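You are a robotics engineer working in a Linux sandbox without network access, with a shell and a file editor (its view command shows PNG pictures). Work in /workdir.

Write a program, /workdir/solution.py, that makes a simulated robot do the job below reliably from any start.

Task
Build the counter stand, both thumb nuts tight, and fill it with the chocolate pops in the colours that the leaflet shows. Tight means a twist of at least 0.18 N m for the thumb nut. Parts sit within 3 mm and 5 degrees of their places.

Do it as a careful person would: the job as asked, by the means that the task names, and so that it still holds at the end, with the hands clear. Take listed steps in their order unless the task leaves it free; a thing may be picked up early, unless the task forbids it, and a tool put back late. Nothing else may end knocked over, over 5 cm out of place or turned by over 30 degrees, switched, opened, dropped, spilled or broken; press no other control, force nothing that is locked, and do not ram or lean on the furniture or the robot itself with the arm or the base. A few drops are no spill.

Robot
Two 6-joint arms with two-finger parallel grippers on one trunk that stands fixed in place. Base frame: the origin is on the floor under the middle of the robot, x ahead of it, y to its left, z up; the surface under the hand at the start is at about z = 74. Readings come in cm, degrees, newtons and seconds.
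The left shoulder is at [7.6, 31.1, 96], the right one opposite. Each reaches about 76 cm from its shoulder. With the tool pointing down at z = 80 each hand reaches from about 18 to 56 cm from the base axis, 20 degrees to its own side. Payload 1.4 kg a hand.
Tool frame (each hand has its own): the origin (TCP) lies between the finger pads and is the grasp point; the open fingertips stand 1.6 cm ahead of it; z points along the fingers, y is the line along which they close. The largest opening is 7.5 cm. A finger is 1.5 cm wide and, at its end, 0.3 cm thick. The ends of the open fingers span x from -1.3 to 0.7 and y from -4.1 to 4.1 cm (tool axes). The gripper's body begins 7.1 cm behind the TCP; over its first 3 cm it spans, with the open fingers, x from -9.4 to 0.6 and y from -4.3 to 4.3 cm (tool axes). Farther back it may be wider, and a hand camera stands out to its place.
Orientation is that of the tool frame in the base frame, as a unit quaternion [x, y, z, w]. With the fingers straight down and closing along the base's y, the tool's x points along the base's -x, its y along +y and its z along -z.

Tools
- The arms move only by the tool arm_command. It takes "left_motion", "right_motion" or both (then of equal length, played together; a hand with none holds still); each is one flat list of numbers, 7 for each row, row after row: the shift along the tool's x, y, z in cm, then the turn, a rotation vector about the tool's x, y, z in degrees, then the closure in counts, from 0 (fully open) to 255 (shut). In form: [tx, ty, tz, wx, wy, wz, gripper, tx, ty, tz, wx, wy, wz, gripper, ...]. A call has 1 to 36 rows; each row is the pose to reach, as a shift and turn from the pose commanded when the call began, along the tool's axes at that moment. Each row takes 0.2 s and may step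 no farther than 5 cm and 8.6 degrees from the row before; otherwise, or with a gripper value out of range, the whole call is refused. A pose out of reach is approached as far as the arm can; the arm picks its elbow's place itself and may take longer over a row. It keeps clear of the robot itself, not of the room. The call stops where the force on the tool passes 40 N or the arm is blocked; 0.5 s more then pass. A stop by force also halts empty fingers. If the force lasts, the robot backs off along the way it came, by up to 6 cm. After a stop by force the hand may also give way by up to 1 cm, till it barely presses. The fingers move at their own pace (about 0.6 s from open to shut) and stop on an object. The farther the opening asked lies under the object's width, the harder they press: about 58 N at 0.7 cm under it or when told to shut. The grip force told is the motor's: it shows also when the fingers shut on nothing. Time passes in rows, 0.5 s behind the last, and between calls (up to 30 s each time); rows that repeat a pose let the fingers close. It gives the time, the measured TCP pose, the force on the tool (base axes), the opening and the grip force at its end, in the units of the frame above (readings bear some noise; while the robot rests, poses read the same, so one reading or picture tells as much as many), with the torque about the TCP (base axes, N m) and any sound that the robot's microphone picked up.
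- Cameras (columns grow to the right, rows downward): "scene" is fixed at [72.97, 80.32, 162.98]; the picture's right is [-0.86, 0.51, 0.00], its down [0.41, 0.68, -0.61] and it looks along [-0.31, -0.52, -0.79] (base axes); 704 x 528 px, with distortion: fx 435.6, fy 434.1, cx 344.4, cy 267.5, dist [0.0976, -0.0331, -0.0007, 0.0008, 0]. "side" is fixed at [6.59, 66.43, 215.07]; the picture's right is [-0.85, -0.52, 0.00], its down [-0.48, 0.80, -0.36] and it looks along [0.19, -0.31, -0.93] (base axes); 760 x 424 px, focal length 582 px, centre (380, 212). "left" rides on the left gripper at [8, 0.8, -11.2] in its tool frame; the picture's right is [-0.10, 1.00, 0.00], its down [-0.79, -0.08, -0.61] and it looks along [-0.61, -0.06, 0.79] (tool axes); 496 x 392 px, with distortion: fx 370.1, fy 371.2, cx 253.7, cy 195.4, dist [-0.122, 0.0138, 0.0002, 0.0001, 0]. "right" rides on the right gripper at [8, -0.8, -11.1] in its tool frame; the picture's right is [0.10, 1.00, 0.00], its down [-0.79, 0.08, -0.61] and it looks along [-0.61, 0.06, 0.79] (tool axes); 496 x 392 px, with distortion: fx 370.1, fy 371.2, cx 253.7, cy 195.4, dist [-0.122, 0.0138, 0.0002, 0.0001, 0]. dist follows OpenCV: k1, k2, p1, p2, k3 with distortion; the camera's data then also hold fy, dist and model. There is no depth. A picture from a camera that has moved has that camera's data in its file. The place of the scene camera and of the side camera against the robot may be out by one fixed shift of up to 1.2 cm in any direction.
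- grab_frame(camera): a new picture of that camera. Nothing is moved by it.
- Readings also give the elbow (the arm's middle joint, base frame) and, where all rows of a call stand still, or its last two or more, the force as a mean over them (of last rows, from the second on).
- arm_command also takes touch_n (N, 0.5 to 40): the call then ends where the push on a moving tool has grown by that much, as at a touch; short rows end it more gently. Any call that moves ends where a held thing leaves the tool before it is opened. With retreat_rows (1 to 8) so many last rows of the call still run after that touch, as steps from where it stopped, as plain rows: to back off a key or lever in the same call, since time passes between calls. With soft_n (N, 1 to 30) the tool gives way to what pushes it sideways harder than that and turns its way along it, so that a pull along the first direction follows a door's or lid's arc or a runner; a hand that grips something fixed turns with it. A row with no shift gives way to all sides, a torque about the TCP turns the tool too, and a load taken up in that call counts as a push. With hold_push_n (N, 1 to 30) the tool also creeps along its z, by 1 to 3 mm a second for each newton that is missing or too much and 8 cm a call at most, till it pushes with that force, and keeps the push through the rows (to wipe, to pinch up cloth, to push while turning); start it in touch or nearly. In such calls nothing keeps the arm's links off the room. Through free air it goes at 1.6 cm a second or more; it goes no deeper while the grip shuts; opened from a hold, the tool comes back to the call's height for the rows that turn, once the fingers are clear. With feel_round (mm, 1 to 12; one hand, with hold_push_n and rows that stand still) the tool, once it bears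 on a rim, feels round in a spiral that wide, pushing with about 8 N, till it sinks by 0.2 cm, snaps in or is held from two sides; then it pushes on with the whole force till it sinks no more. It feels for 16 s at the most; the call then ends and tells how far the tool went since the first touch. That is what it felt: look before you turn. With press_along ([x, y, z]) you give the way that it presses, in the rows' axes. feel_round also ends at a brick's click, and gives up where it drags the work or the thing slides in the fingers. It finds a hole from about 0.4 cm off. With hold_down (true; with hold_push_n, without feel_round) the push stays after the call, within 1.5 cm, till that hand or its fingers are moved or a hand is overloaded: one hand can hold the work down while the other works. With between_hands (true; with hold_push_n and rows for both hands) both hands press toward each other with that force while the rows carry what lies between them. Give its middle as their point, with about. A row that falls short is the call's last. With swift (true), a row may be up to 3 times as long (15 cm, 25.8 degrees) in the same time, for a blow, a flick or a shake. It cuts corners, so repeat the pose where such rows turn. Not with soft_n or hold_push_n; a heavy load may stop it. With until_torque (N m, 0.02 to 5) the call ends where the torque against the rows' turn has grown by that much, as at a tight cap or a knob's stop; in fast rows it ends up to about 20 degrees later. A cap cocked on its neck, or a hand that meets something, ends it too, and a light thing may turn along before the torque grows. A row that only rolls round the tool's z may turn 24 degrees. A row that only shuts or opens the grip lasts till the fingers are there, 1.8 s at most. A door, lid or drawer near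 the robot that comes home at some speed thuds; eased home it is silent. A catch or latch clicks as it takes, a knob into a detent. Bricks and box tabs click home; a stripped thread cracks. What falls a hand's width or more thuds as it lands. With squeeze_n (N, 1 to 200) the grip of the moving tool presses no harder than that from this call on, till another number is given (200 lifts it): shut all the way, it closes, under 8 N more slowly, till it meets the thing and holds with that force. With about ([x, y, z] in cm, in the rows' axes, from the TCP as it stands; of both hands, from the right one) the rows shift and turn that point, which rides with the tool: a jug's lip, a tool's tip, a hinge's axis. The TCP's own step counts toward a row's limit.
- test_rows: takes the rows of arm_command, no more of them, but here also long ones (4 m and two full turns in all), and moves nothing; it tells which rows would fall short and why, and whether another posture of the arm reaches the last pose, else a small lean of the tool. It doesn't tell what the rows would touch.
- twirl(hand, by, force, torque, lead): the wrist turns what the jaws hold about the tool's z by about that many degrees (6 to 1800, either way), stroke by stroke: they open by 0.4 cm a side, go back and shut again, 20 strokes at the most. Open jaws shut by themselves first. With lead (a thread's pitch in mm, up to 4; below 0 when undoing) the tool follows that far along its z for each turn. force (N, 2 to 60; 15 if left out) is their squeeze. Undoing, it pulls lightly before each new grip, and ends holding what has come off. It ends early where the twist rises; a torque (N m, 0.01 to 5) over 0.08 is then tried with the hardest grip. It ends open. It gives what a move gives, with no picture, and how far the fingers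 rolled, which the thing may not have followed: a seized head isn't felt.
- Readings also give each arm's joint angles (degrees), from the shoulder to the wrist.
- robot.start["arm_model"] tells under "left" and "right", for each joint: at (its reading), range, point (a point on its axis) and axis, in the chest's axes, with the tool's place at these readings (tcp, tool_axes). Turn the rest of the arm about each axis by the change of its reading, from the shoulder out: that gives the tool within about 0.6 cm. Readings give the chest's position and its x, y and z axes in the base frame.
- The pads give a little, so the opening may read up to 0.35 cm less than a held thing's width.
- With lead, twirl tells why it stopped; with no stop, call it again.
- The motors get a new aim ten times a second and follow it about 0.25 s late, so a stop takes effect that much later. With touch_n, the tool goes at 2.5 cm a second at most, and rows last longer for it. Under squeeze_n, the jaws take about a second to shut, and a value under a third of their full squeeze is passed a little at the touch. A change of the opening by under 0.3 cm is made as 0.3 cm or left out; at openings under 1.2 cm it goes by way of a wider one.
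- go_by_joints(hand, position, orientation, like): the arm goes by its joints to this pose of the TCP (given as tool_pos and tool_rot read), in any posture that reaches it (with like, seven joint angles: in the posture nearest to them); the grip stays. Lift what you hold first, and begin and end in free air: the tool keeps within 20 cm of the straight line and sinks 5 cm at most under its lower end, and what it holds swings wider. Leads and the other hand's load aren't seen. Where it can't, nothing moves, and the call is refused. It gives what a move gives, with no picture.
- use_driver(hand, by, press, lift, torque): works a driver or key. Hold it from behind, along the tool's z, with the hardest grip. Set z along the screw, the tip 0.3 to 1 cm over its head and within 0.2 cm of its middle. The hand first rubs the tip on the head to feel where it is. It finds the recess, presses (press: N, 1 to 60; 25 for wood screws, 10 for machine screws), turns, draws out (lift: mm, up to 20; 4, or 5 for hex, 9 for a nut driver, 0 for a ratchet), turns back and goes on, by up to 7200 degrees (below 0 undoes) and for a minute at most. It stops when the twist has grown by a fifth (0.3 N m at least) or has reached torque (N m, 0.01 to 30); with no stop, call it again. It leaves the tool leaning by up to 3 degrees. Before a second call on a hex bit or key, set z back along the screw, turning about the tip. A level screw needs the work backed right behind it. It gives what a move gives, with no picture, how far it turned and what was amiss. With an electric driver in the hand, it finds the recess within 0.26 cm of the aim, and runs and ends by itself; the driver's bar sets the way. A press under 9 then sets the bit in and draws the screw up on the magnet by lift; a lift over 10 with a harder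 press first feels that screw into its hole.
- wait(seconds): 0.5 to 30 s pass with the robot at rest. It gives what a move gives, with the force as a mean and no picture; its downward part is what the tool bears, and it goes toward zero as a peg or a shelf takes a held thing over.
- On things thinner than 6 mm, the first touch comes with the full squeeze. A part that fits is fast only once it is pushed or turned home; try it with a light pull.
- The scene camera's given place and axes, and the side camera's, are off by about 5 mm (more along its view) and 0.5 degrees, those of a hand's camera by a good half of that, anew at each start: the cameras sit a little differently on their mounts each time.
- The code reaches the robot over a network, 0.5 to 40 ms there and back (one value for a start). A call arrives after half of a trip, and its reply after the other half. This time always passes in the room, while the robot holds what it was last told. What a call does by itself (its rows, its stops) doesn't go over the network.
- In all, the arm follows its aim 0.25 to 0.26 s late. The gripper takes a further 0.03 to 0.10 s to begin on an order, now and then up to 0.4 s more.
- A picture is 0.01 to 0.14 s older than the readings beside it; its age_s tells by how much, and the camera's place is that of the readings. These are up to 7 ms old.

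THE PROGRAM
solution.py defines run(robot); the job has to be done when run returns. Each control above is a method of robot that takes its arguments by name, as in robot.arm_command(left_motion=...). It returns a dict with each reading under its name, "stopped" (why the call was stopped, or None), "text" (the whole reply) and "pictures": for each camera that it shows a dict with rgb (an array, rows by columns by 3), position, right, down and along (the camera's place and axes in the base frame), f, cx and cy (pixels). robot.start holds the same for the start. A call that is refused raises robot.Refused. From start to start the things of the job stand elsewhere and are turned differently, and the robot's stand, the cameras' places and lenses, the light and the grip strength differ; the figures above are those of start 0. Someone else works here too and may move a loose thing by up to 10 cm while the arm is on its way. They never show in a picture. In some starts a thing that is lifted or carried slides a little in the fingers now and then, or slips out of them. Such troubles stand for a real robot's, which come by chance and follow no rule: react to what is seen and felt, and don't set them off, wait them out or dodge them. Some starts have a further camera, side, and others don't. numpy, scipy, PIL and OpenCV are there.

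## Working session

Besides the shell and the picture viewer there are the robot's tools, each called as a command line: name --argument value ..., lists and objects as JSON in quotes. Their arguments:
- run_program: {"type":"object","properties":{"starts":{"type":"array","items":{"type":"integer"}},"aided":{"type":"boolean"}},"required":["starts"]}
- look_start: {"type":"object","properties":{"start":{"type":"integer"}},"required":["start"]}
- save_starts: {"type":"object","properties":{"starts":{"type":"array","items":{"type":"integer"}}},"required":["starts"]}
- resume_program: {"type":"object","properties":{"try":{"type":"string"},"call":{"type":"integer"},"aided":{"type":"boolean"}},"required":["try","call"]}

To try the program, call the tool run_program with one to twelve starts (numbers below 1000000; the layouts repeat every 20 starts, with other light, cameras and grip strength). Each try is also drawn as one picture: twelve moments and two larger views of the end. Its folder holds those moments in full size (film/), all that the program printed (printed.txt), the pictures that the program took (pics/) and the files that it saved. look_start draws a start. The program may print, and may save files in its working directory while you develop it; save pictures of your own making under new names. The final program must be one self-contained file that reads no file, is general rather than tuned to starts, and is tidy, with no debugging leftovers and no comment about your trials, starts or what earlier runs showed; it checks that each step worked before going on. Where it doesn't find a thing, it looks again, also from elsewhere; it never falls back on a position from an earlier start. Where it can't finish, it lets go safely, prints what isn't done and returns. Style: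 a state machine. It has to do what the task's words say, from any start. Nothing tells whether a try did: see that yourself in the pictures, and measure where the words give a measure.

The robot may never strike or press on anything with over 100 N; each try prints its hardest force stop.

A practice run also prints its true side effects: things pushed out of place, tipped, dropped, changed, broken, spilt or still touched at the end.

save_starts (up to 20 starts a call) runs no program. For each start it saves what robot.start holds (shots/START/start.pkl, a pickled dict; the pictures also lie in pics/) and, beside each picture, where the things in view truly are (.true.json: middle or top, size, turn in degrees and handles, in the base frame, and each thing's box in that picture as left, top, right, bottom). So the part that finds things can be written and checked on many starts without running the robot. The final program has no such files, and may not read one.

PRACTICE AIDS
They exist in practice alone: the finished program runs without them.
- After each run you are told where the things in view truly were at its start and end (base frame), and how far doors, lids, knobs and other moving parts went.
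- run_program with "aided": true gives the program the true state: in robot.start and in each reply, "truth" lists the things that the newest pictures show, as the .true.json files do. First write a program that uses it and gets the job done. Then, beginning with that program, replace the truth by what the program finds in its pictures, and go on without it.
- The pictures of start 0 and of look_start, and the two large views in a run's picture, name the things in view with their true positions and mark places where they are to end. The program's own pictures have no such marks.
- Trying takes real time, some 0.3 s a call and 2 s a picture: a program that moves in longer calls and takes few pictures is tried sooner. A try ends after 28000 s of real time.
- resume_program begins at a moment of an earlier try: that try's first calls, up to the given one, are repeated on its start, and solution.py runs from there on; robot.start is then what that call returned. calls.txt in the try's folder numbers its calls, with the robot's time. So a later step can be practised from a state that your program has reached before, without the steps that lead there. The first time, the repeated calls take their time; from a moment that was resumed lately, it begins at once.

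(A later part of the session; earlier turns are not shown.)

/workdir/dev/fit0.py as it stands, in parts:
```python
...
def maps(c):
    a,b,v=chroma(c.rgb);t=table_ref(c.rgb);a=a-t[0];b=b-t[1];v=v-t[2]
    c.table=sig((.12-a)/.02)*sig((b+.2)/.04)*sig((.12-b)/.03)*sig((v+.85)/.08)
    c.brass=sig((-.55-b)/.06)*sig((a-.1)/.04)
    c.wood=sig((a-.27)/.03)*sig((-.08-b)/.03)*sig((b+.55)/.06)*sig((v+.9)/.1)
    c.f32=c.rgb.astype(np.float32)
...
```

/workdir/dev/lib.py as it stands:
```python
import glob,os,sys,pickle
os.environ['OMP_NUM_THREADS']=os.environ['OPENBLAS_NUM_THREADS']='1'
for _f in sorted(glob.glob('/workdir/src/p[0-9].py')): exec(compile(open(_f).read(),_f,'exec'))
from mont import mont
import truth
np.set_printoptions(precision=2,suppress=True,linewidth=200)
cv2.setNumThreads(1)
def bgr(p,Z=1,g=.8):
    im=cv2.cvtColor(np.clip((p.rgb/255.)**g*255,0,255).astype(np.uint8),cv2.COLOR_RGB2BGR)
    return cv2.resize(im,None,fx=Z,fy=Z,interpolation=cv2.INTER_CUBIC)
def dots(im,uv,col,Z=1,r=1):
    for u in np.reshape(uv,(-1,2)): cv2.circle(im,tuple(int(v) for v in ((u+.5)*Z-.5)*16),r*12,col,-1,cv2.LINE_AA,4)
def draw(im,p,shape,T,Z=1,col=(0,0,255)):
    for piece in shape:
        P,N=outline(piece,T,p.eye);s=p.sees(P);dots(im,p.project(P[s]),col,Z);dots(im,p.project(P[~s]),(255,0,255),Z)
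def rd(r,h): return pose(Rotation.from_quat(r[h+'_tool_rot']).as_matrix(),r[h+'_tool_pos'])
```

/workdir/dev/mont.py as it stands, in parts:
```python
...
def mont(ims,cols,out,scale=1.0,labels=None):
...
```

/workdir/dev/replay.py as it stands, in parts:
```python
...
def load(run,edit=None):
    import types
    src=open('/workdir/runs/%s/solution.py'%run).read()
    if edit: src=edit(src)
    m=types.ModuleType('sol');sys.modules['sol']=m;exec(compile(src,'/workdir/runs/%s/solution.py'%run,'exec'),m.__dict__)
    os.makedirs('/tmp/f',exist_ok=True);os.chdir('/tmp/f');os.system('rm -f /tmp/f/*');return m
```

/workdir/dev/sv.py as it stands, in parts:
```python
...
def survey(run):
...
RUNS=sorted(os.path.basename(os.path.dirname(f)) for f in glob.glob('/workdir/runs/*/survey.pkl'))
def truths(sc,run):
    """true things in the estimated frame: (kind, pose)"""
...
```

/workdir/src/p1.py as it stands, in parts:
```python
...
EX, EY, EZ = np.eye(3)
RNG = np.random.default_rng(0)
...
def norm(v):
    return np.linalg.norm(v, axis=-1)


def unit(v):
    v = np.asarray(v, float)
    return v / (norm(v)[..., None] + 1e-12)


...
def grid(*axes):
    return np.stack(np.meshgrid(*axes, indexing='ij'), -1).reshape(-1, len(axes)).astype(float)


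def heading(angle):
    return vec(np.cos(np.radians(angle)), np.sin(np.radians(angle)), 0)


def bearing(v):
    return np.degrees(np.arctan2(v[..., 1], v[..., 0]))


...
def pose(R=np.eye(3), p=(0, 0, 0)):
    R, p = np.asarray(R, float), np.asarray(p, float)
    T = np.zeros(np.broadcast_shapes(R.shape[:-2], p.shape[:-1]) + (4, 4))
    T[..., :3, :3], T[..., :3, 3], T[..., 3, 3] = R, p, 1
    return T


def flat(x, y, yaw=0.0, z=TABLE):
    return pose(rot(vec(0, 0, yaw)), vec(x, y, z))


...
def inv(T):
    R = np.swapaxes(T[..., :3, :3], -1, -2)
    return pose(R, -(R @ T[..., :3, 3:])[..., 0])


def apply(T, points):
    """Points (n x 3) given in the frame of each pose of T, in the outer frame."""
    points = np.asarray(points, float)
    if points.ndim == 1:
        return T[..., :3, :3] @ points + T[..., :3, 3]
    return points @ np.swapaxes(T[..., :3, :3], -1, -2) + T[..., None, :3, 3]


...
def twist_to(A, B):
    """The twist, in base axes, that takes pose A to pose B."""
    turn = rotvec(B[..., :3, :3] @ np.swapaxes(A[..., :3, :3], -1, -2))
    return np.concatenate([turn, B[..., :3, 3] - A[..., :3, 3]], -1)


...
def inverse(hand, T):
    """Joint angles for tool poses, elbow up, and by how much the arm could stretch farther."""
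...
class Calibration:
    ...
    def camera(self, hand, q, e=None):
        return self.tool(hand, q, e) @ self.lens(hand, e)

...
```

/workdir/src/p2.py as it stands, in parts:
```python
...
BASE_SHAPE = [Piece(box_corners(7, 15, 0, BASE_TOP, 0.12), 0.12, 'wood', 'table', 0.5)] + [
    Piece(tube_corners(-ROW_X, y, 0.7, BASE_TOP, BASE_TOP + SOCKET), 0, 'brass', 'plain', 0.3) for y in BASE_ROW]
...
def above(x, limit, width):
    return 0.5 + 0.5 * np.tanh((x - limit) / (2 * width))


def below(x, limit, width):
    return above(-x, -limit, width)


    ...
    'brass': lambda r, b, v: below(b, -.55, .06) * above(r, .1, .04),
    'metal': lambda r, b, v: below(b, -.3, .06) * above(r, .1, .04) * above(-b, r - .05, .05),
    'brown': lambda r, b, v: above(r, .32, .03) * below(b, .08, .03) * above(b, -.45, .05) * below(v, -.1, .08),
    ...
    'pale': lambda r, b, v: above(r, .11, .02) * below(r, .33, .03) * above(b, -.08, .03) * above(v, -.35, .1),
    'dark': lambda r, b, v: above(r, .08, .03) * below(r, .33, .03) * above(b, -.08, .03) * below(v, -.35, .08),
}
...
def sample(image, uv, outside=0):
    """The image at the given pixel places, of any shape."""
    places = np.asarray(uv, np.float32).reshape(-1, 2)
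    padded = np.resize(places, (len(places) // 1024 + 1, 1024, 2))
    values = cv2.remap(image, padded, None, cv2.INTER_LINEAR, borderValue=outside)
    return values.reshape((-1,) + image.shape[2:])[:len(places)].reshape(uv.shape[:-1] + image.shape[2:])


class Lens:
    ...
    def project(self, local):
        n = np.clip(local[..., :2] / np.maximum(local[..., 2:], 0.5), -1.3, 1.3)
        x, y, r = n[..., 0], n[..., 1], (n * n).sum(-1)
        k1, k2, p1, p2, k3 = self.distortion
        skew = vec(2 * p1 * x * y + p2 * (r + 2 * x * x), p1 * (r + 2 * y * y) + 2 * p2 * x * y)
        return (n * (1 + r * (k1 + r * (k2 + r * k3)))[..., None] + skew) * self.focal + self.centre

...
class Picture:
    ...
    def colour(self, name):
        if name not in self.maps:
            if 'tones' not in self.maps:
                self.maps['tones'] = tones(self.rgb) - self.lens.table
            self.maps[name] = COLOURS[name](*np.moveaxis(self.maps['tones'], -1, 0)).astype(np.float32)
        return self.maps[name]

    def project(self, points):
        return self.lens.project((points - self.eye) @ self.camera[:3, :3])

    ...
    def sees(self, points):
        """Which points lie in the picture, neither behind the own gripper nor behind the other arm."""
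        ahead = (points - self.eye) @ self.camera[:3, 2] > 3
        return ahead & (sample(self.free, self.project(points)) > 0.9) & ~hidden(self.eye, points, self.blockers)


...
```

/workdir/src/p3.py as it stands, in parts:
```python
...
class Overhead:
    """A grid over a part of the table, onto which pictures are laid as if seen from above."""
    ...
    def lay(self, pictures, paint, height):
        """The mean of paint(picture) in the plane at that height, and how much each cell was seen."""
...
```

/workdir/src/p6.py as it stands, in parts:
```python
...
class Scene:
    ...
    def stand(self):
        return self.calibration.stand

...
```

View /workdir/v/a.png

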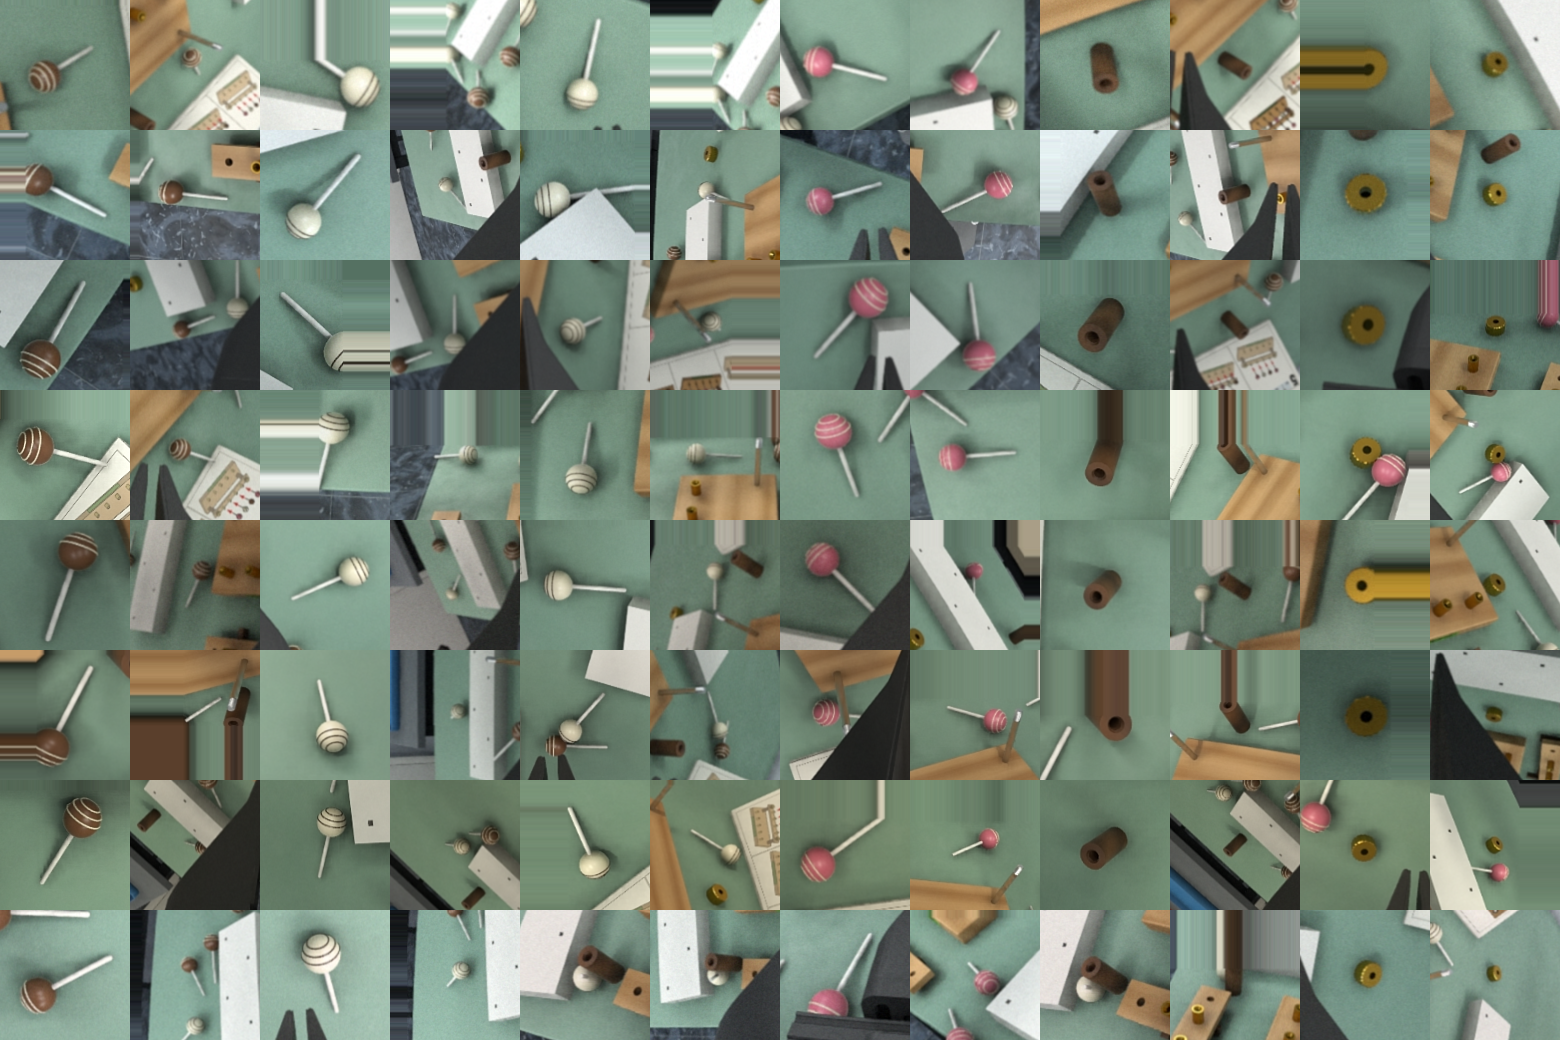

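```bash
cd /workdir/dev; cat > m3.py <<'E'
from sv import *
D={}
def add(k,p,P):
    P=P[p.sees(P)]
    if len(P): p.colour('table');D.setdefault(k,[]).append(sample(p.maps['tones'],p.project(P)))
for r in RUNS:
    sc=survey(r)
    for name,c,yaw,tilt in truths(sc,r):
        P=[p for p in sc.pictures if p.sees(c[None])[0] and norm(p.eye-c)<48 and unit(p.eye-c)[2]>.7]
        if 'pop' in name and tilt==80 and P:
            k=name.split()[0];A=np.arange(0,360,5);dirs=heading(A)*.985+.174*EZ;disc=RNG.normal(size=(40,3));disc=unit(disc)*.9
            s=sum(((1-sample(p.colour('table'),p.project(c+dirs[:,None]*2.95+disc)))*p.sees(c+dirs[:,None]*2.95+disc)).mean(1) for p in P);d=dirs[np.argmax(s)]
            if r==RUNS[0]: print(yaw,bearing(d))
            for p in P: add(k,p,c+d*2.95+disc);add('stick',p,c-d*np.linspace(-1,4,10)[:,None])
        for p in P:
            if 'pillar' in name: add('pillar',p,c+RNG.uniform(-1,1,(40,3))*[.5,.5,2])
            if 'nut' in name: add('nut',p,c+RNG.uniform(-1,1,(40,3))*[.7,.7,.4])
            if 'block' in name: add('block',p,apply(flat(*c[:2],yaw),RNG.uniform(-1,1,(40,3))*[4,10,0]+[0,0,2.6]) if 0 else apply(flat(*c[:2],yaw),RNG.uniform(-1,1,(40,3))*[4,4,0]+[0,0,2.6]))
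            if 'base' in name: add('wood',p,apply(sc.stand,RNG.uniform(-1,1,(40,3))*[2,10,0]+[1,0,2.1]));add('floor',p,apply(sc.stand*1,[0,0,0])+RNG.uniform(-1,1,(20,3))*[2,30,0]+[-25,0,0]);add('table',p,sc.stand[:3,3]+RNG.uniform(-1,1,(20,3))*[10,5,0]+[0,45,0])
ims=[]
for k,v in D.items():
    v=np.vstack(v);print(k,len(v),[np.percentile(v[:,i],[3,15,50,85,97]).round(2).tolist() for i in range(3)])
    for a,b in((0,1),(0,2)):
        H=np.histogram2d(-v[:,b],v[:,a],(200,150),[[-1,1.5] if b==2 else[-.6,1.4],[-.25,1.25]])[0];im=cv2.cvtColor(np.clip(255-np.log1p(H)*110,0,255).astype(np.uint8),cv2.COLOR_GRAY2BGR)
        for x in np.arange(0,1.3,.2): im[:,int((x+.25)*100):int((x+.25)*100)+1,0]=100
        for y in np.arange(-1,1.5,.2):
            i=int((y+1)*80) if b==2 else int((y+.6)*100)
            if 0<=i<200: im[i,:,0 if abs(y)>.01 else 1]=100
        cv2.putText(im,k+' rb rv'[3*(b-1):3*b],(2,195),0,.5,(0,0,255));ims.append(im)
mont(ims,10,'/workdir/v/a.png')
E
python m3.py
```

```text
-68.62941209688078 -160.00000000000003
10.370587903119217 -80.00000000000003
138.37058790311923 50.0
-61.629412096880785 -160.00000000000003
160.37058790311923 80.0
-21.62941209688078 -120.00000000000004
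93.37058790311922 20.0
-1.6294120968807824 -95.0
wood 3346 [[0.4, 0.41, 0.43, 0.46, 0.48], [-0.31, -0.28, -0.25, -0.23, -0.21], [-0.25, -0.11, 0.01, 0.12, 0.19]]
floor 456 [[0.06, 0.09, 0.11, 0.16, 0.18], [0.07, 0.12, 0.19, 0.22, 0.24], [-1.77, -0.9, -0.51, -0.25, -0.1]]
table 530 [[-0.02, -0.01, 0.02, 0.2, 0.24], [-0.06, -0.0, 0.01, 0.09, 0.11], [-0.58, -0.03, 0.17, 0.56, 0.7]]
pillar 2641 [[0.32, 0.4, 0.46, 0.49, 0.56], [-0.27, -0.24, -0.18, -0.11, -0.05], [-1.88, -1.08, -0.75, -0.49, -0.34]]
milk 2629 [[0.26, 0.32, 0.42, 0.51, 0.54], [-0.22, -0.18, -0.11, -0.03, 0.0], [-0.76, -0.57, -0.31, 0.07, 0.27]]
stick 1983 [[-0.01, 0.01, 0.14, 0.19, 0.21], [-0.01, -0.0, 0.05, 0.09, 0.1], [-0.45, -0.22, 0.11, 0.42, 0.55]]
white 2217 [[0.19, 0.21, 0.22, 0.24, 0.25], [-0.04, -0.02, -0.0, 0.02, 0.07], [-0.04, 0.15, 0.38, 0.55, 0.64]]
ruby 3122 [[0.11, 0.49, 0.64, 0.76, 0.79], [0.07, 0.12, 0.19, 0.25, 0.26], [-0.64, -0.25, 0.04, 0.24, 0.39]]
nut 2296 [[0.17, 0.34, 0.41, 0.43, 0.48], [-1.23, -0.95, -0.86, -0.75, -0.33], [-1.89, -1.25, -0.56, -0.27, 0.15]]
block 1799 [[0.18, 0.19, 0.2, 0.2, 0.21], [0.08, 0.09, 0.1, 0.1, 0.11], [0.33, 0.48, 0.55, 0.63, 0.73]]
```

View /workdir/v/a.png

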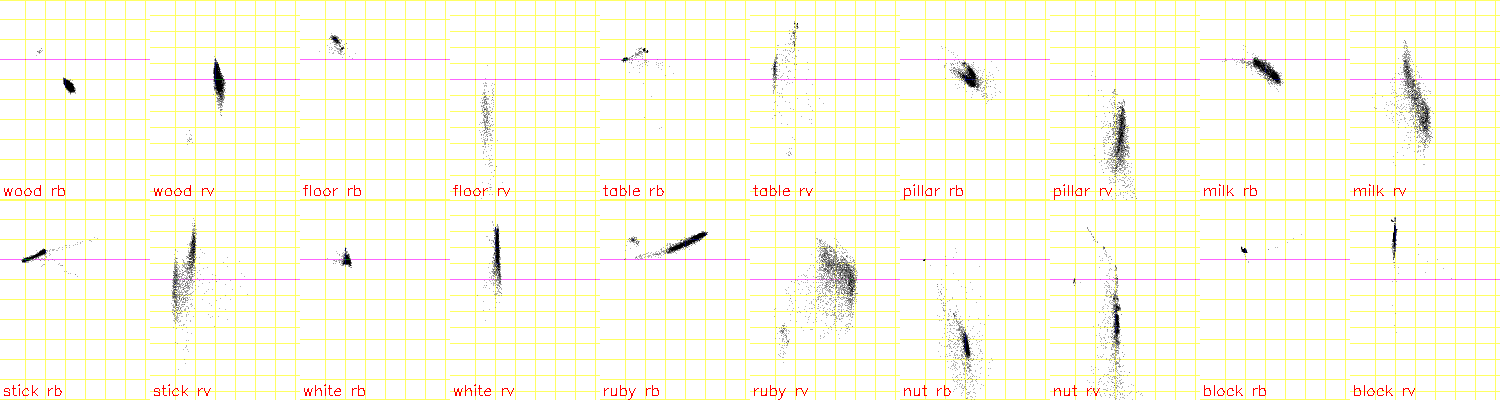

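```bash
cd /workdir; python - <<'E'
s=open('src/p2.py').read()
a=s.index("    'metal': lambda");b=s.index("    'dark': lambda")
s=s[:a]+'''    'metal': lambda r, b, v: below(b, -.42, .05) * above(r, .1, .04),
    'brown': lambda r, b, v: above(r, .3, .03) * below(b, .02, .02) * above(b, -.42, .04) * below(v, -.22, .07),
    'milk': lambda r, b, v: above(r, .27, .02) * above(b + .75 * r, .13, .015) * below(b, .04, .015),
    'ruby': lambda r, b, v: above(r, .3, .03) * above(b, .06, .015),
    'white': lambda r, b, v: above(r, .14, .015) * below(r, .3, .015) * above(b, -.13, .02) * below(b, .055, .01)
    * above(v, -.6, .1),
    'pale': lambda r, b, v: above(r, .1, .02) * below(r, .29, .02) * above(b, -.02, .02) * above(v, -.4, .08),
'''+s[b:]
open('src/p2.py','w').write(s)
E
cd dev; cat > m4.py <<'E'
from sv import *
ims=[]
for r in sys.argv[1:]:
    sc=survey(r);S=sc.stand;v=Overhead(S[:2,3]-[24,62],S[:2,3]+[32,62],.25)
    for names,h in((['ruby','white','milk'],1.5),(['pale','metal','brown'],1.2)):
        im,seen=v.lay(sc.pictures,lambda p:np.dstack([p.colour(n) for n in names]),h)
        ims.append(np.clip(im*255,0,255).astype(np.uint8)[::-1,::-1])
mont(ims,2,'/workdir/v/a.png',1.4)
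E
python m4.py 008_start100 008_start108 008_start109 008_start116
```

```text
(no output)
```

View /workdir/v/a.png

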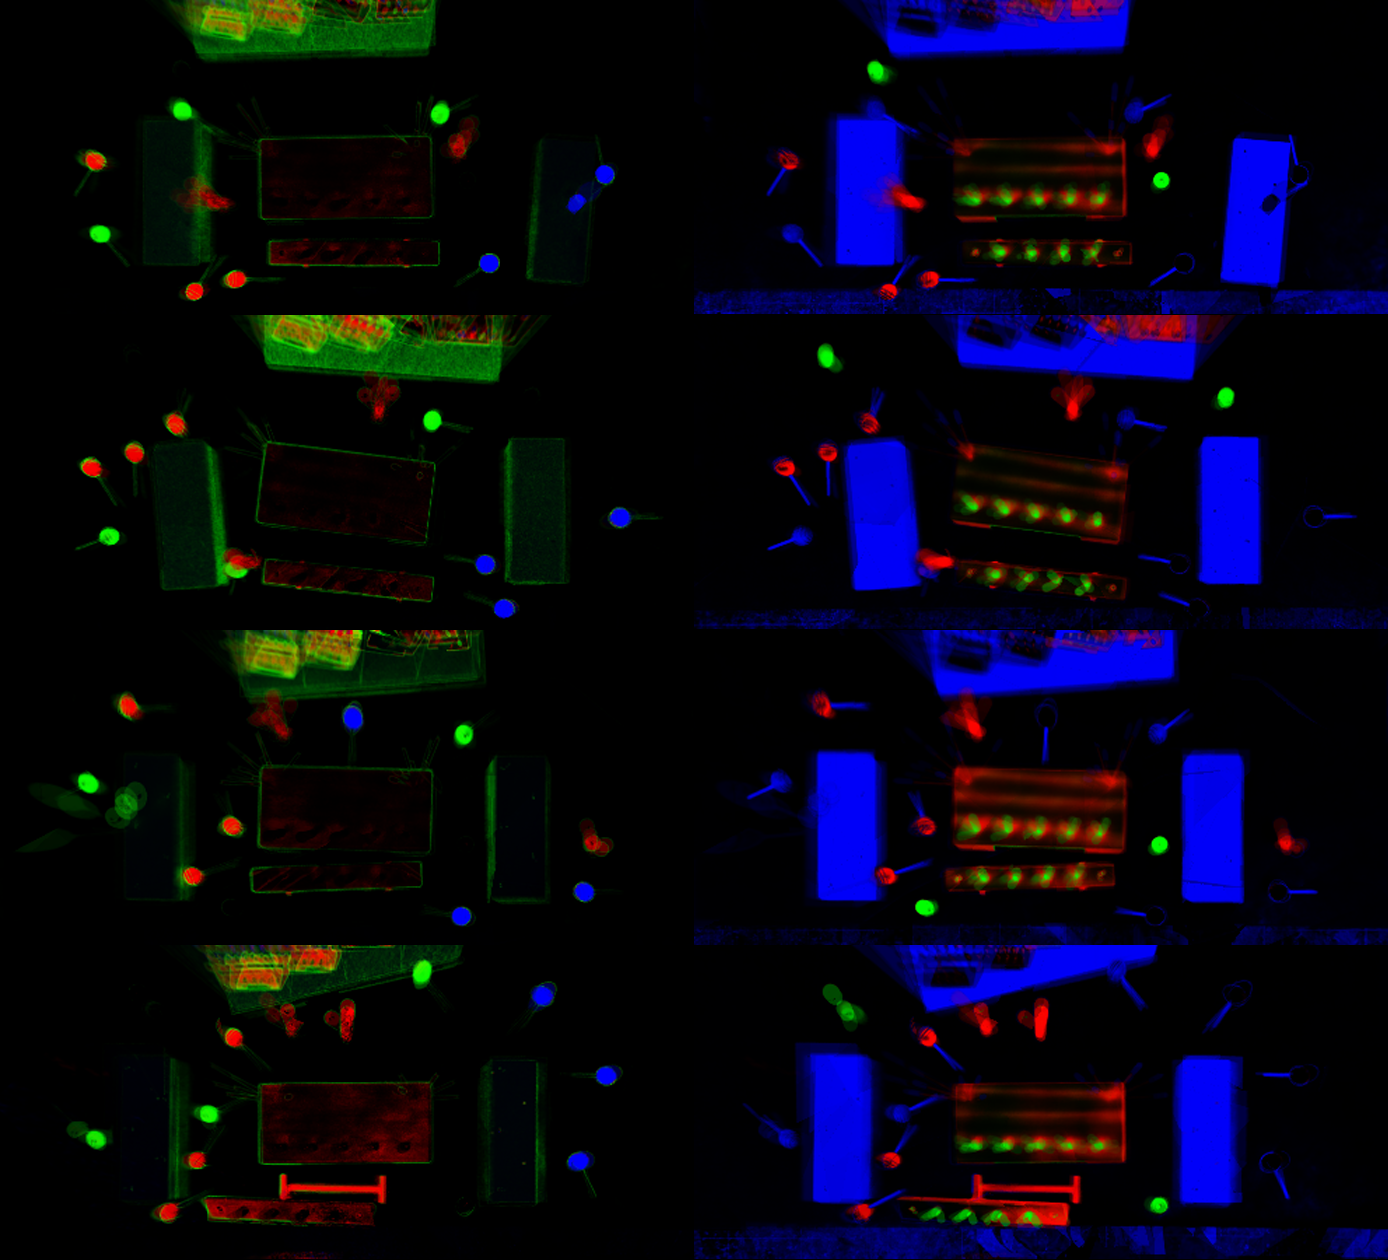

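```bash
cd /workdir/dev; cat > m5.py <<'E'
from sv import *
for r in RUNS:
    sc=survey(r);c=sc.calibration;o=[]
    for i,p in enumerate(sc.pictures):
        d=twist_to(c.camera(p.hand,p.q),p.camera)
        if norm(d[:3])>.45 or norm(d[3:])>.35: o.append((i,p.hand[0],d.round(1).tolist()))
    print(r,sum(p.on_stand is not None for p in sc.pictures),len(sc.pictures),o)
sc=survey('008_start116');ims=[]
for i,p in enumerate(sc.pictures):
    T=[t for t in truths(sc,'008_start116')];P=np.array([t[1] for t in T])
    if p.sees(np.array([t[1] for t in T if 'nut' in t[0]][:1]))[0]:
        im=bgr(p);dots(im,p.project(P[p.sees(P)]),(0,0,255),1,3);cv2.putText(im,'%d %s %s'%(i,p.hand,p.on_stand is not None),(5,20),0,.6,(0,255,255));ims.append(im);print(i,p.q)
mont(ims,3,'/workdir/v/a.png')
E
python m5.py
```

```text
007_start5 12 23 [(0, 'l', [-0.3, 0.3, -0.2, 0.2, -0.2, 0.0])]
008_start100 14 23 []
008_start101 13 23 []
008_start102 12 23 []
008_start103 14 24 []
008_start106 14 23 [(0, 'l', [-0.4, 0.0, -0.4, -0.1, -0.1, -0.1])]
008_start107 13 23 [(0, 'l', [-0.1, 0.5, -0.1, 0.3, 0.1, -0.1])]
008_start108 12 24 []
008_start109 13 25 []
008_start111 11 25 [(6, 'r', [1.9, -2.4, 0.1, -0.1, 0.1, 1.3]), (8, 'r', [-1.6, -1.2, 0.4, -1.2, 3.5, -0.9]), (9, 'r', [0.1, -2.8, 0.4, -0.8, 0.4, -1.7]), (10, 'r', [-0.0, 0.4, 0.0, 0.5, -0.1, 0.1])]
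008_start116 11 23 []
5 [ 52.69  36.16 -38.    67.65  21.85  52.42]
9 [ 48.95  17.47  40.5  -35.97  29.22 112.26]
10 [ 36.08  36.57  -8.57  16.83  52.84 111.1 ]
11 [75.74  5.52 -1.44 64.62 -2.28 12.78]
14 [ 29.35  42.19 -49.14  79.81  31.09  -4.05]
15 [ 43.07  24.37 -18.26  59.02 -10.45   5.45]
```

View /workdir/v/a.png

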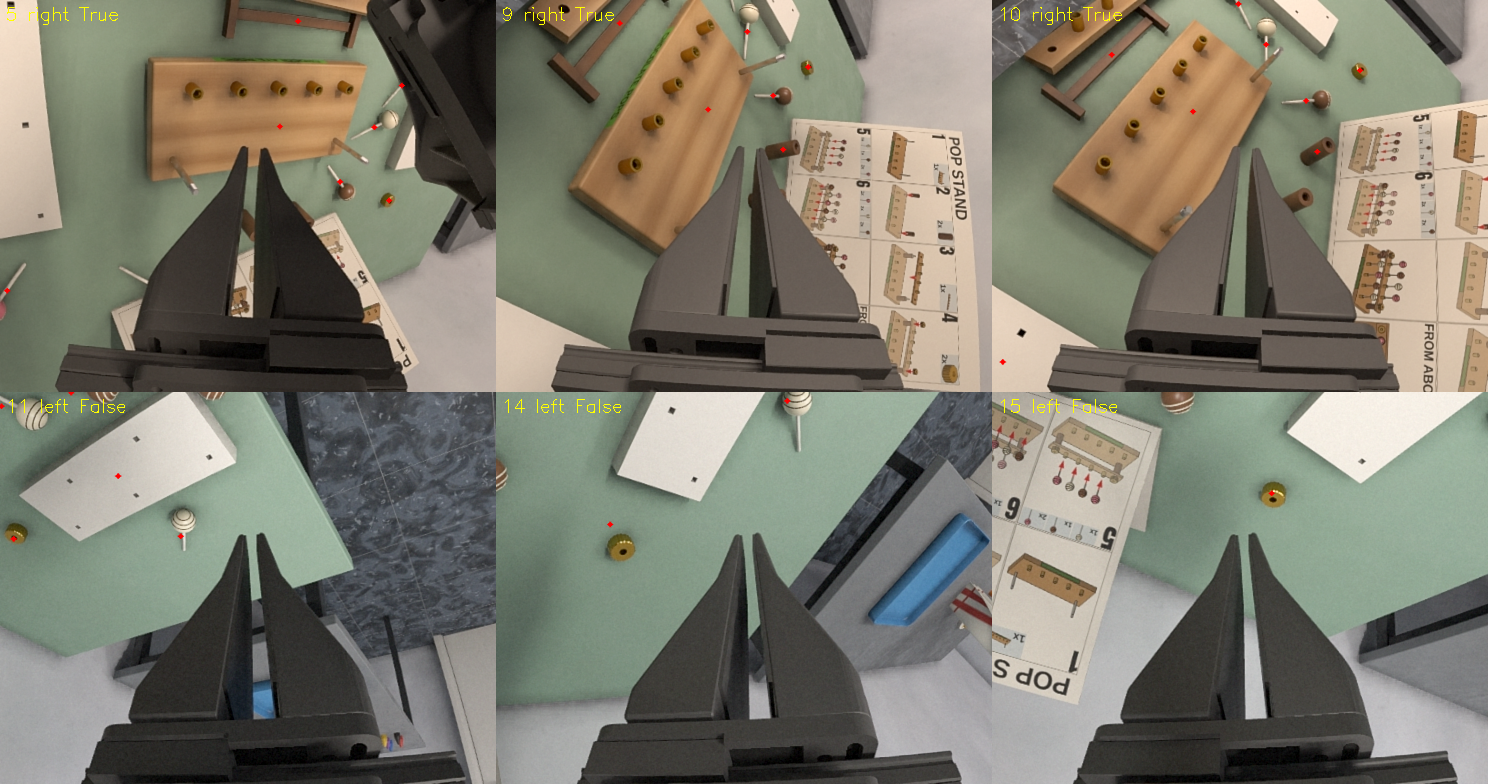

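```bash
cd /workdir/dev; cat > m6.py <<'E'
from sv import *
for run in ['008_start116','008_start111']:
    L=pickle.load(open('/workdir/runs/%s/log.pkl'%run,'rb'));last=L[0][2];M={}
    for i,(n,k,r) in enumerate(L):
        if n=='grab_frame':
            h=k['camera'];p=r['pictures'][h];C=pose(np.array([p['right'],p['down'],p['along']]).T,p['position']);m=inv(rd(last,h))@C;M.setdefault(h,m)
            d=twist_to(M[h],m);ja=np.array(last[h+'_joint angles']);q=inverse(h,rd(last,h))[0]
            if norm(d)>.1 or abs(ja[2])>.5 or i in(38,39,40): print(run,i,h,d,p.get('age_s'),ja,q,sorted(r.keys())[:3])
        else: last=r
print(open('/workdir/runs/008_start111/dbg.txt').read()[:2300])
E
python m6.py
```

```text
008_start116 8 left [ 0.1   0.07  0.09 -0.04  0.02  0.04] 0.043 [-15.7 -15.4   0.  108.2  75.1  69.1 -16.1] [ 15.7  -15.54  18.29  75.   -20.8   16.02] ['pictures', 'stopped', 'taken']
008_start116 12 left [ 0.01 -0.09  0.    0.08  0.1   0.05] 0.043 [-68.4 -42.5   0.  130.6  78.8  49.6 105.9] [  68.39  -42.47   40.64   78.76  -40.39 -105.86] ['pictures', 'stopped', 'taken']
008_start116 14 left [-0.03 -0.05  0.24  0.06  0.13  0.03] 0.044 [-55.4  23.6   0.   91.5  76.9  50.5  95.4] [ 55.34  23.58   1.61  76.81 -39.52 -95.55] ['pictures', 'stopped', 'taken']
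008_start116 16 left [-0.13 -0.02  0.05  0.08  0.06  0.04] 0.046 [-71.    7.    0.  119.2  74.   45.4  80.2] [ 70.98   6.92  29.29  73.86 -44.56 -80.3 ] ['pictures', 'stopped', 'taken']
008_start116 19 left [ 0.04 -0.04  0.07 -0.01  0.11 -0.  ] 0.03 [ 35.8 -25.1   0.  158.9  15.1 130.1 -87.7] [-35.84 -25.06  68.88  15.1   40.08  87.7 ] ['pictures', 'stopped', 'taken']
008_start116 21 left [-0.   -0.07  0.11  0.05  0.12  0.02] 0.047 [  49.8  -29.     0.   129.6   68.7  129.5 -101.8] [-49.8  -29.03  39.64  68.77  39.56 101.68] ['pictures', 'stopped', 'taken']
008_start116 25 right [ 0.07 -0.11  0.07 -0.02  0.08 -0.06] 0.04 [  72.5   10.9    0.   128.5  -20.2  106.3 -111.4] [  72.58   10.84   38.51  -20.16  -16.31 -111.41] ['pictures', 'stopped', 'taken']
008_start116 28 right [ 0.08 -0.06  0.05 -0.01  0.07 -0.04] 0.041 [ 75.9  50.4   0.   54.3  43.9 112.8 -91.2] [ 75.9   50.45 -35.88  43.98 -22.84 -91.11] ['pictures', 'stopped', 'taken']
008_start116 30 right [-0.02 -0.08  0.12 -0.02  0.06 -0.04] 0.053 [  67.6   30.5    0.    92.    11.8  101.1 -111.8] [  67.55   30.48    2.1    11.77  -11.08 -111.88] ['pictures', 'stopped', 'taken']
008_start116 32 right [ 0.09 -0.14  0.12 -0.02 -0.03 -0.07] 0.03 [ 49.   17.4   0.  130.5 -35.8  60.9 112.3] [ 48.95  17.47  40.5  -35.97  29.22 112.26] ['pictures', 'stopped', 'taken']
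008_start116 34 right [ 0.09 -0.02  0.17 -0.03 -0.01 -0.05] 0.034 [ 36.1  36.6   0.   81.4  16.8  37.2 111.2] [ 36.08  36.57  -8.57  16.83  52.84 111.1 ] ['pictures', 'stopped', 'taken']
008_start116 36 left [0.03 0.07 0.07 0.05 0.01 0.01] 0.042 [-75.7   5.5   0.   88.6  64.6  87.7 -12.8] [75.74  5.52 -1.44 64.62 -2.28 12.78] ['pictures', 'stopped', 'taken']
008_start116 38 right [ 0.08 -0.11  0.07 -0.1   0.01 -0.01] 0.031 [-23.5  28.2   0.   95.   77.3  31.8  71.9] [-23.56  28.22   4.96  77.38  58.24  71.84] ['pictures', 'stopped', 'taken']
008_start116 40 right [ 0.03 -0.09  0.   -0.09  0.05 -0.07] 0.022 [-19.3   7.7   0.  106.3  52.   41.9 112. ] [-19.37   7.64  16.28  52.06  48.12 112.09] ['pictures', 'stopped', 'taken']
008_start116 42 left [ 0.01  0.14  0.14  0.07 -0.01 -0.  ] 0.019 [-29.4  42.1   0.   41.1  79.7 121.    4. ] [ 29.35  42.19 -49.14  79.81  31.09  -4.05] ['pictures', 'stopped', 'taken']
008_start116 44 left [-0.05  0.17  0.1   0.08  0.04  0.02] 0.019 [-43.   24.4   0.   71.6  59.1  79.6  -5.5] [ 43.07  24.37 -18.26  59.02 -10.45   5.45] ['pictures', 'stopped', 'taken']
008_start116 46 left [-0.02 -0.04  0.14  0.09  0.04  0.03] 0.048 [-75.9  26.3   0.   65.1  67.3  70.4  20.8] [ 75.87  26.32 -24.92  67.36 -19.53 -20.83] ['pictures', 'stopped', 'taken']
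008_start116 48 right [ 0.1  -0.12  0.08 -0.06  0.01 -0.03] 0.031 [-31.4  -3.1   0.  117.5  48.8  42.4  94.9] [-31.4   -3.1   27.54  48.79  47.65  94.94] ['pictures', 'stopped', 'taken']
008_start116 52 right [ 0.01 -0.16 -0.05 -0.01 -0.01 -0.01] 0.026 [-40.3  -5.3   0.  108.3  80.4  53.3  92.8] [-40.36  -5.28  18.3   80.5   36.67  92.8 ] ['pictures', 'stopped', 'taken']
008_start116 54 left [ 0.03 -0.01  0.15 -0.    0.09 -0.03] 0.038 [-26.2  25.9   0.   90.8  77.6 137.6 -64.3] [26.15 25.94  0.8  77.66 47.61 64.22] ['pictures', 'stopped', 'taken']
008_start111 10 left [ 0.14 -0.03 -0.09 -0.03 -0.04 -0.01] 0.043 [-11.2  -1.9   0.   92.2  83.2  94.7 -32.8] [11.17 -1.88  2.18 83.18  4.8  32.83] ['pictures', 'stopped', 'taken']
008_start111 12 left [ 0.01 -0.   -0.01 -0.2   0.04 -0.07] 0.043 [-62.4 -23.3   0.  139.   66.   45.8  96.5] [ 62.35 -23.18  48.87  66.06 -44.15 -96.56] ['pictures', 'stopped', 'taken']
008_start111 14 left [-0.14 -0.03 -0.07 -0.17  0.01 -0.05] 0.034 [-51.4  23.5   0.   90.   77.7  52.1  96.4] [ 51.37  23.5    0.05  77.62 -37.98 -96.38] ['pictures', 'stopped', 'taken']
008_start111 16 left [-0.06  0.04 -0.04 -0.19  0.04 -0.08] 0.047 [-48.2   1.4   0.  114.3  68.6  53.2  97.4] [ 48.21   1.35  24.37  68.63 -36.83 -97.37] ['pictures', 'stopped', 'taken']
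008_start111 18 left [ 0.04  0.06 -0.06 -0.06  0.01 -0.02] 0.047 [ 19.5 -41.5   0.  134.2  64.8 106.9  40. ] [-19.58 -41.62  44.2   64.81  16.92 -39.96] ['pictures', 'stopped', 'taken']
008_start111 20 left [-0.13 -0.01  0.04 -0.19 -0.04 -0.06] 0.044 [ 56.2 -25.1   0.  140.4  61.3 138.9 -99.7] [-56.22 -25.03  50.34  61.3   48.88  99.66] ['pictures', 'stopped', 'taken']
008_start111 22 right [ 0.01 -0.08 -0.03  0.   -0.05  0.03] 0.024 [50.8 36.3  0.  50.4 70.3 67.3 50.5] [ 50.81  36.31 -39.56  70.27  22.85  50.38] ['pictures', 'stopped', 'taken']
008_start111 24 right [-0.15 -0.04 -0.17 -0.03 -0.09 -0.01] 0.023 [46.3 51.4  0.  33.5 74.5 58.8 54.3] [ 46.26  51.32 -56.42  74.42  31.17  54.38] ['pictures', 'stopped', 'taken']
008_start111 27 right [-0.27 -0.11 -0.12 -0.01  0.01  0.02] 0.044 [  65.    54.1    0.    31.4   68.7  101.3 -106.7] [  65.06   54.2   -58.74   68.79  -11.37 -106.67] ['pictures', 'stopped', 'taken']
008_start111 29 right [-0.35  0.02 -0.23 -0.05  0.09 -0.02] 0.032 [  65.9   23.1    0.   106.5    4.4  104.6 -101.2] [  65.94   23.08   16.54    4.42  -14.53 -101.11] ['pictures', 'stopped', 'taken']
008_start111 31 right [-0.15 -0.12 -0.05 -0.06 -0.09 -0.06] 0.024 [ 47.5  12.8   0.  131.2 -25.4  61.2 111.1] [ 47.54  12.81  41.16 -25.41  28.89 111.08] ['pictures', 'stopped', 'taken']
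008_start111 33 right [-0.04 -0.01 -0.07  0.01 -0.06 -0.02] 0.023 [67.9 39.1  0.  69.6 43.9 94.8 92.2] [ 67.93  39.06 -20.39  43.83  -4.8   92.23] ['pictures', 'stopped', 'taken']
008_start111 35 right [-0.18 -0.09 -0.08 -0.07 -0.07 -0.04] 0.053 [ 32.5  38.9   0.   90.6  28.9  32.1 101. ] [ 32.44  39.     0.48  29.01  57.91 100.95] ['pictures', 'stopped', 'taken']
008_start111 37 left [ 0.08 -0.    0.03 -0.06  0.07 -0.02] 0.049 [-54.3  15.5   0.   87.8  49.5 104.    6. ] [54.26 15.54 -2.29 49.59 14.07 -5.98] ['pictures', 'stopped', 'taken']
008_start111 39 right [-0.14 -0.04 -0.03 -0.   -0.02  0.  ] 0.05 [26.5  9.7  0.  97.3 72.6 88.2 90.4] [26.53  9.72  7.22 72.64  1.73 90.45] ['pictures', 'stopped', 'taken']
008_start111 41 left [ 0.    0.08  0.05 -0.07  0.05 -0.04] 0.026 [-37.1  23.7   0.   69.2  80.1 101.2  16.1] [ 37.1   23.63 -20.68  80.04  11.21 -16.07] ['pictures', 'stopped', 'taken']
008_start111 43 right [-0.08 -0.08 -0.06  0.   -0.01 -0.03] 0.037 [33.5 14.1  0.  86.8 65.7 94.  97.4] [33.52 14.05 -3.12 65.64 -3.99 97.45] ['pictures', 'stopped', 'taken']
008_start111 45 left [ 0.09 -0.04 -0.03 -0.02  0.03 -0.02] 0.03 [-38.2  18.6   0.   77.4  63.4  95.2 -15. ] [ 38.17  18.64 -12.71  63.53   5.25  15.04] ['pictures', 'stopped', 'taken']
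008_start111 47 right [-0.1  -0.03 -0.11 -0.07 -0.03 -0.03] 0.05 [  5.8  13.4   0.  110.3  49.7  53.6 108. ] [  5.84  13.35  20.26  49.72  36.36 108.13] ['pictures', 'stopped', 'taken']
008_start111 49 left [ 0.09 -0.05  0.04 -0.    0.   -0.03] 0.043 [-15.9  16.5   0.   75.4  67.   90.  -22.9] [ 15.85  16.5  -14.69  67.04   0.03  22.85] ['pictures', 'stopped', 'taken']
008_start111 53 right [-0.12 -0.11  0.03 -0.08 -0.03 -0.05] 0.034 [-20.  -26.    0.  155.3  49.7  35.   84.5] [-20.02 -25.97  65.28  49.68  55.04  84.52] ['pictures', 'stopped', 'taken']
008_start111 55 left [ 0.1   0.07  0.03 -0.03  0.03 -0.09] 0.041 [-40.8  30.9   0.   67.4  48.9  96.6 -33. ] [ 40.79  30.86 -22.49  48.71   6.6   33.03] ['pictures', 'stopped', 'taken']
008_start111 57 right [-0.12  0.04  0.05 -0.01 -0.04 -0.03] 0.052 [  8.3  -1.7   0.  114.9  76.3  90.7 -52.7] [  8.34  -1.74  24.94  76.31  -0.67 -52.76] ['pictures', 'stopped', 'taken']
008_start111 59 left [ 0.06 -0.07  0.05 -0.02 -0.05  0.05] 0.044 [-21.3  23.9   0.   90.6  82.1 137.1 -46.2] [21.33 23.91  0.64 82.07 47.12 46.24] ['pictures', 'stopped', 'taken']
008_start111 61 left [-0.1  -0.1  -0.08 -0.11 -0.06 -0.06] 0.033 [  38.7   34.     0.    65.9   51.9  118.2 -106.4] [-38.75  34.01 -24.09  51.93  28.25 106.44] ['pictures', 'stopped', 'taken']
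[2 1s] cam left reach 20 111 164 [-0.07 -0.01  0.01 -0.05  0.18 -0.04]
[5 3s] cam right reach 20 117 164 [ 0.23  0.05 -0.13  0.14 -0.06  0.1 ]
[8 6s] match 0.58 [38.5 33.5] 174.00
[10 8s] match 0.85 [37.5 34. ] 174.00
[10 8s] cam left reach 22 317 325 [-3.06  0.62 -1.24  0.72  3.11 -0.07]
[12 13s] cam left reach 22 328 341 [-0.57  0.51 -1.03  0.63  0.64 -0.39]
[14 15s] cam left reach 14 312 327 [ 0.17  0.03  0.11 -0.08  0.28  0.16]
[16 17s] cam left reach 10 288 317 [ 0.04  0.14  0.05 -0.01  0.07 -0.04]
[18 21s] cam left reach 15 311 329 [ 0.55 -0.33 -0.05  0.12  0.2  -0.14]
[20 27s] cam left reach 14 321 337 [ 0.27 -0.02 -0.03 -0.09  0.13 -0.05]
[22 29s] cam right reach 22 198 318 [ 1.57 -0.03 -5.95 -1.73 -0.1   0.77]
[24 30s] cam right reach 22 346 355 [ 0.04 -1.04 -5.2  -3.16  0.19  1.64]
[27 43s] cam right reach 22 324 343 [ 0.84  0.3  -1.88 -0.15 -0.11 -2.46]
[29 44s] cam right reach 14 188 329 [-0.79  0.03 -0.44 -0.97  3.35 -1.51]
[31 51s] cam right reach 14 234 258 [ 0.92  0.54  0.76 -1.46 -1.77  0.5 ]
[33 54s] cam right reach 11 229 239 [-0.15  0.15 -0.7  -0.55 -0.77 -0.25]
[35 56s] cam right reach 15 319 323 [-1.1  -0.06  0.47 -0.05  0.51 -0.18]
[35 56s] sweep
[37 58s] cam left reach 12 0 0 [-0. -0.  0.  0.  0.  0.]
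[39 61s] cam right reach 12 0 0 [-0. -0.  0.  0.  0.  0.]
[41 63s] cam left reach 11 13 13 [-0.03 -0.08 -0.01  0.06 -0.06  0.04]
[43 64s] cam right reach 12 0 0 [ 0. -0.  0.  0.  0.  0.]
[45 66s] cam left reach 11 9 10 [-0.08 -0.07 -0.02  0.07 -0.08  0.05]
[47 69s] cam right reach 13 0 0 [0. 0. 0. 0. 0. 0.]
[49 71s] cam left reach 11 2 3 [ 0.   -0.03  0.01  0.01 -0.01  0.01]
[51 73s] cam left reach 11 45 46 [-0.06 -0.25  0.02  0.17 -0.11  0.05]
[53 75s] cam right reach 15 0 0 [0. 0. 0. 0. 0. 0.]
[55 77s] cam left reach 13 0 0 [0. 0. 0. 0. 0. 0.]
[57 83s] cam right reach 15 0 0 [ 0.  0. -0.  0.  0.  0.]
[59 86s] cam left reach 12 7 10 [ 0.13 -0.21  0.06  0.13 -0.07  0.01]
[61 90s] cam left reach 14 20 36 [-0.04 -0.05 -0.03  0.06  0.03  0.02]
[61 90s] END cpu 5.68
```

```bash
cd /workdir/dev; cat > m7.py <<'E'
from sv import *
rows=[]
for r in RUNS:
    sc=survey(r);c=sc.calibration;T=truths(sc,r);I=[]
    L=pickle.load(open('/workdir/runs/%s/log.pkl'%r,'rb'))
    for name,x,yaw,tilt in T:
        if 'nut' in name: I.append(('metal',x))
        if 'pop' in name and tilt==80: I.append((name.split()[0],x+2.95*(heading(yaw-90)*.985+.174*EZ)))
    for i,p in enumerate(sc.pictures):
        p.camera=c.camera(p.hand,p.q);sh=grid(np.arange(-45,46,1.),np.arange(-45,46,1.));s=0;n=0
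        for k,x in I:
            if p.sees(x[None])[0]: s=s+sample(cv2.GaussianBlur(p.colour(k),(0,0),5),p.project(x)+sh);n+=1
        if n and s.max()/n>.35:
            d=sh[np.argmax(s)];rows.append((r,i,p.hand[0],p.on_stand is not None,n,d,p.q))
print(len(rows),np.percentile([norm(x[5]) for x in rows],[50,80,90,95]))
for x in rows:
    if norm(x[5])>9: print(x[0][9:],*x[1:6],x[6].round(),'pitch',x[6][1:4].sum().round())
pickle.dump(rows,open('/tmp/rows.pkl','wb'))
E
python m7.py
```

```text
240 [2.24 4.47 5.43 9.05]
102 4 l True 2 [-25.  38.] [  29.   18.   19.   45.  -48. -106.] pitch 83.0
102 13 r False 2 [11.  1.] [  4.  30. -22.  74.  15.  75.] pitch 81.0
103 11 r False 1 [-45. -34.] [ 47.  25.   8.  70. -35. -41.] pitch 103.0
103 12 r False 2 [-35. -44.] [ 54.  46. -31.  74. -46. -60.] pitch 89.0
108 1 l True 1 [11. -3.] [-44.  49. -32.  80.  35. 104.] pitch 96.0
109 17 l False 1 [ 26. -40.] [ 16.  32. -36.  73. -10. -54.] pitch 69.0
111 6 r True 5 [-22. -13.] [ 46.  51. -56.  74.  31.  54.] pitch 69.0
111 7 r True 1 [45.  7.] [  65.   54.  -59.   69.  -11. -107.] pitch 64.0
111 8 r True 3 [-26.  -2.] [  66.   23.   17.    4.  -15. -101.] pitch 44.0
116 4 l True 1 [-40.  25.] [-50. -29.  40.  69.  40. 102.] pitch 79.0
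116 14 l False 1 [11. 24.] [ 29.  42. -49.  80.  31.  -4.] pitch 73.0
116 22 l False 2 [-11.   0.] [-28.  34.  -7.  82. -36. -18.] pitch 109.0
```

```bash
cd /workdir/dev; cat > m8.py <<'E'
from sv import *
ims=[]
for r,i in[(102,13),(103,12),(109,17),(111,5),(111,6),(111,7),(116,22),(103,11),(116,14)]:
    r='008_start%d'%r;sc=survey(r);p=sc.pictures[i];p.camera=sc.calibration.camera(p.hand,p.q);T=truths(sc,r)
    P=np.array([x+('pop' in name and tilt==80)*2.95*(heading(yaw-90)*.985+.174*EZ) for name,x,yaw,tilt in T]);im=bgr(p);dots(im,p.project(P[p.sees(P)]),(0,0,255),1,3);draw(im,p,BASE_SHAPE,sc.stand);ims.append(im)
    L=pickle.load(open('/workdir/runs/%s/log.pkl'%r,'rb'))
    for n,k,x in L:
        if n=='arm_command' and p.hand+'_motion' in k and np.allclose(inverse(p.hand,rd(x,p.hand))[0],p.q,atol=.01): print(r,i,x[p.hand+'_wrist_force'],x[p.hand+'_moment'],len(k[p.hand+'_motion'])//7,x['clock']-c0)
        c0=x.get('clock',0) or c0 if 'c0' in dir() else 0
mont(ims,3,'/workdir/v/a.png')
E
python m8.py
```

```text
008_start102 13 [2.4, -0.4, 0.4] [-0.03, 0.02, -0.02] 5 1.6999999999999886
008_start103 12 [-1.6, -4.0, -1.0] [0.04, 0.04, 0.0] 5 1.8999999999999986
008_start109 17 [0.3, 1.0, 0.7] [-0.05, 0.04, -0.02] 6 1.9000000000000057
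008_start111 5 [-2.1, -2.2, -0.9] [0.0, -0.03, -0.05] 6 1.9000000000000021
008_start111 6 [0.8, 1.7, 0.7] [-0.01, -0.02, 0.0] 3 1.3999999999999986
008_start111 7 [1.1, 1.6, 1.0] [0.01, 0.1, 0.01] 25 5.600000000000001
008_start116 22 [-2.1, 1.2, -0.6] [-0.06, -0.03, -0.03] 10 2.700000000000003
008_start103 11 [-0.8, -1.3, 0.1] [0.0, -0.01, 0.02] 11 3.0
008_start116 14 [-0.3, -0.3, -0.5] [0.01, -0.08, -0.02] 8 2.4000000000000057
```

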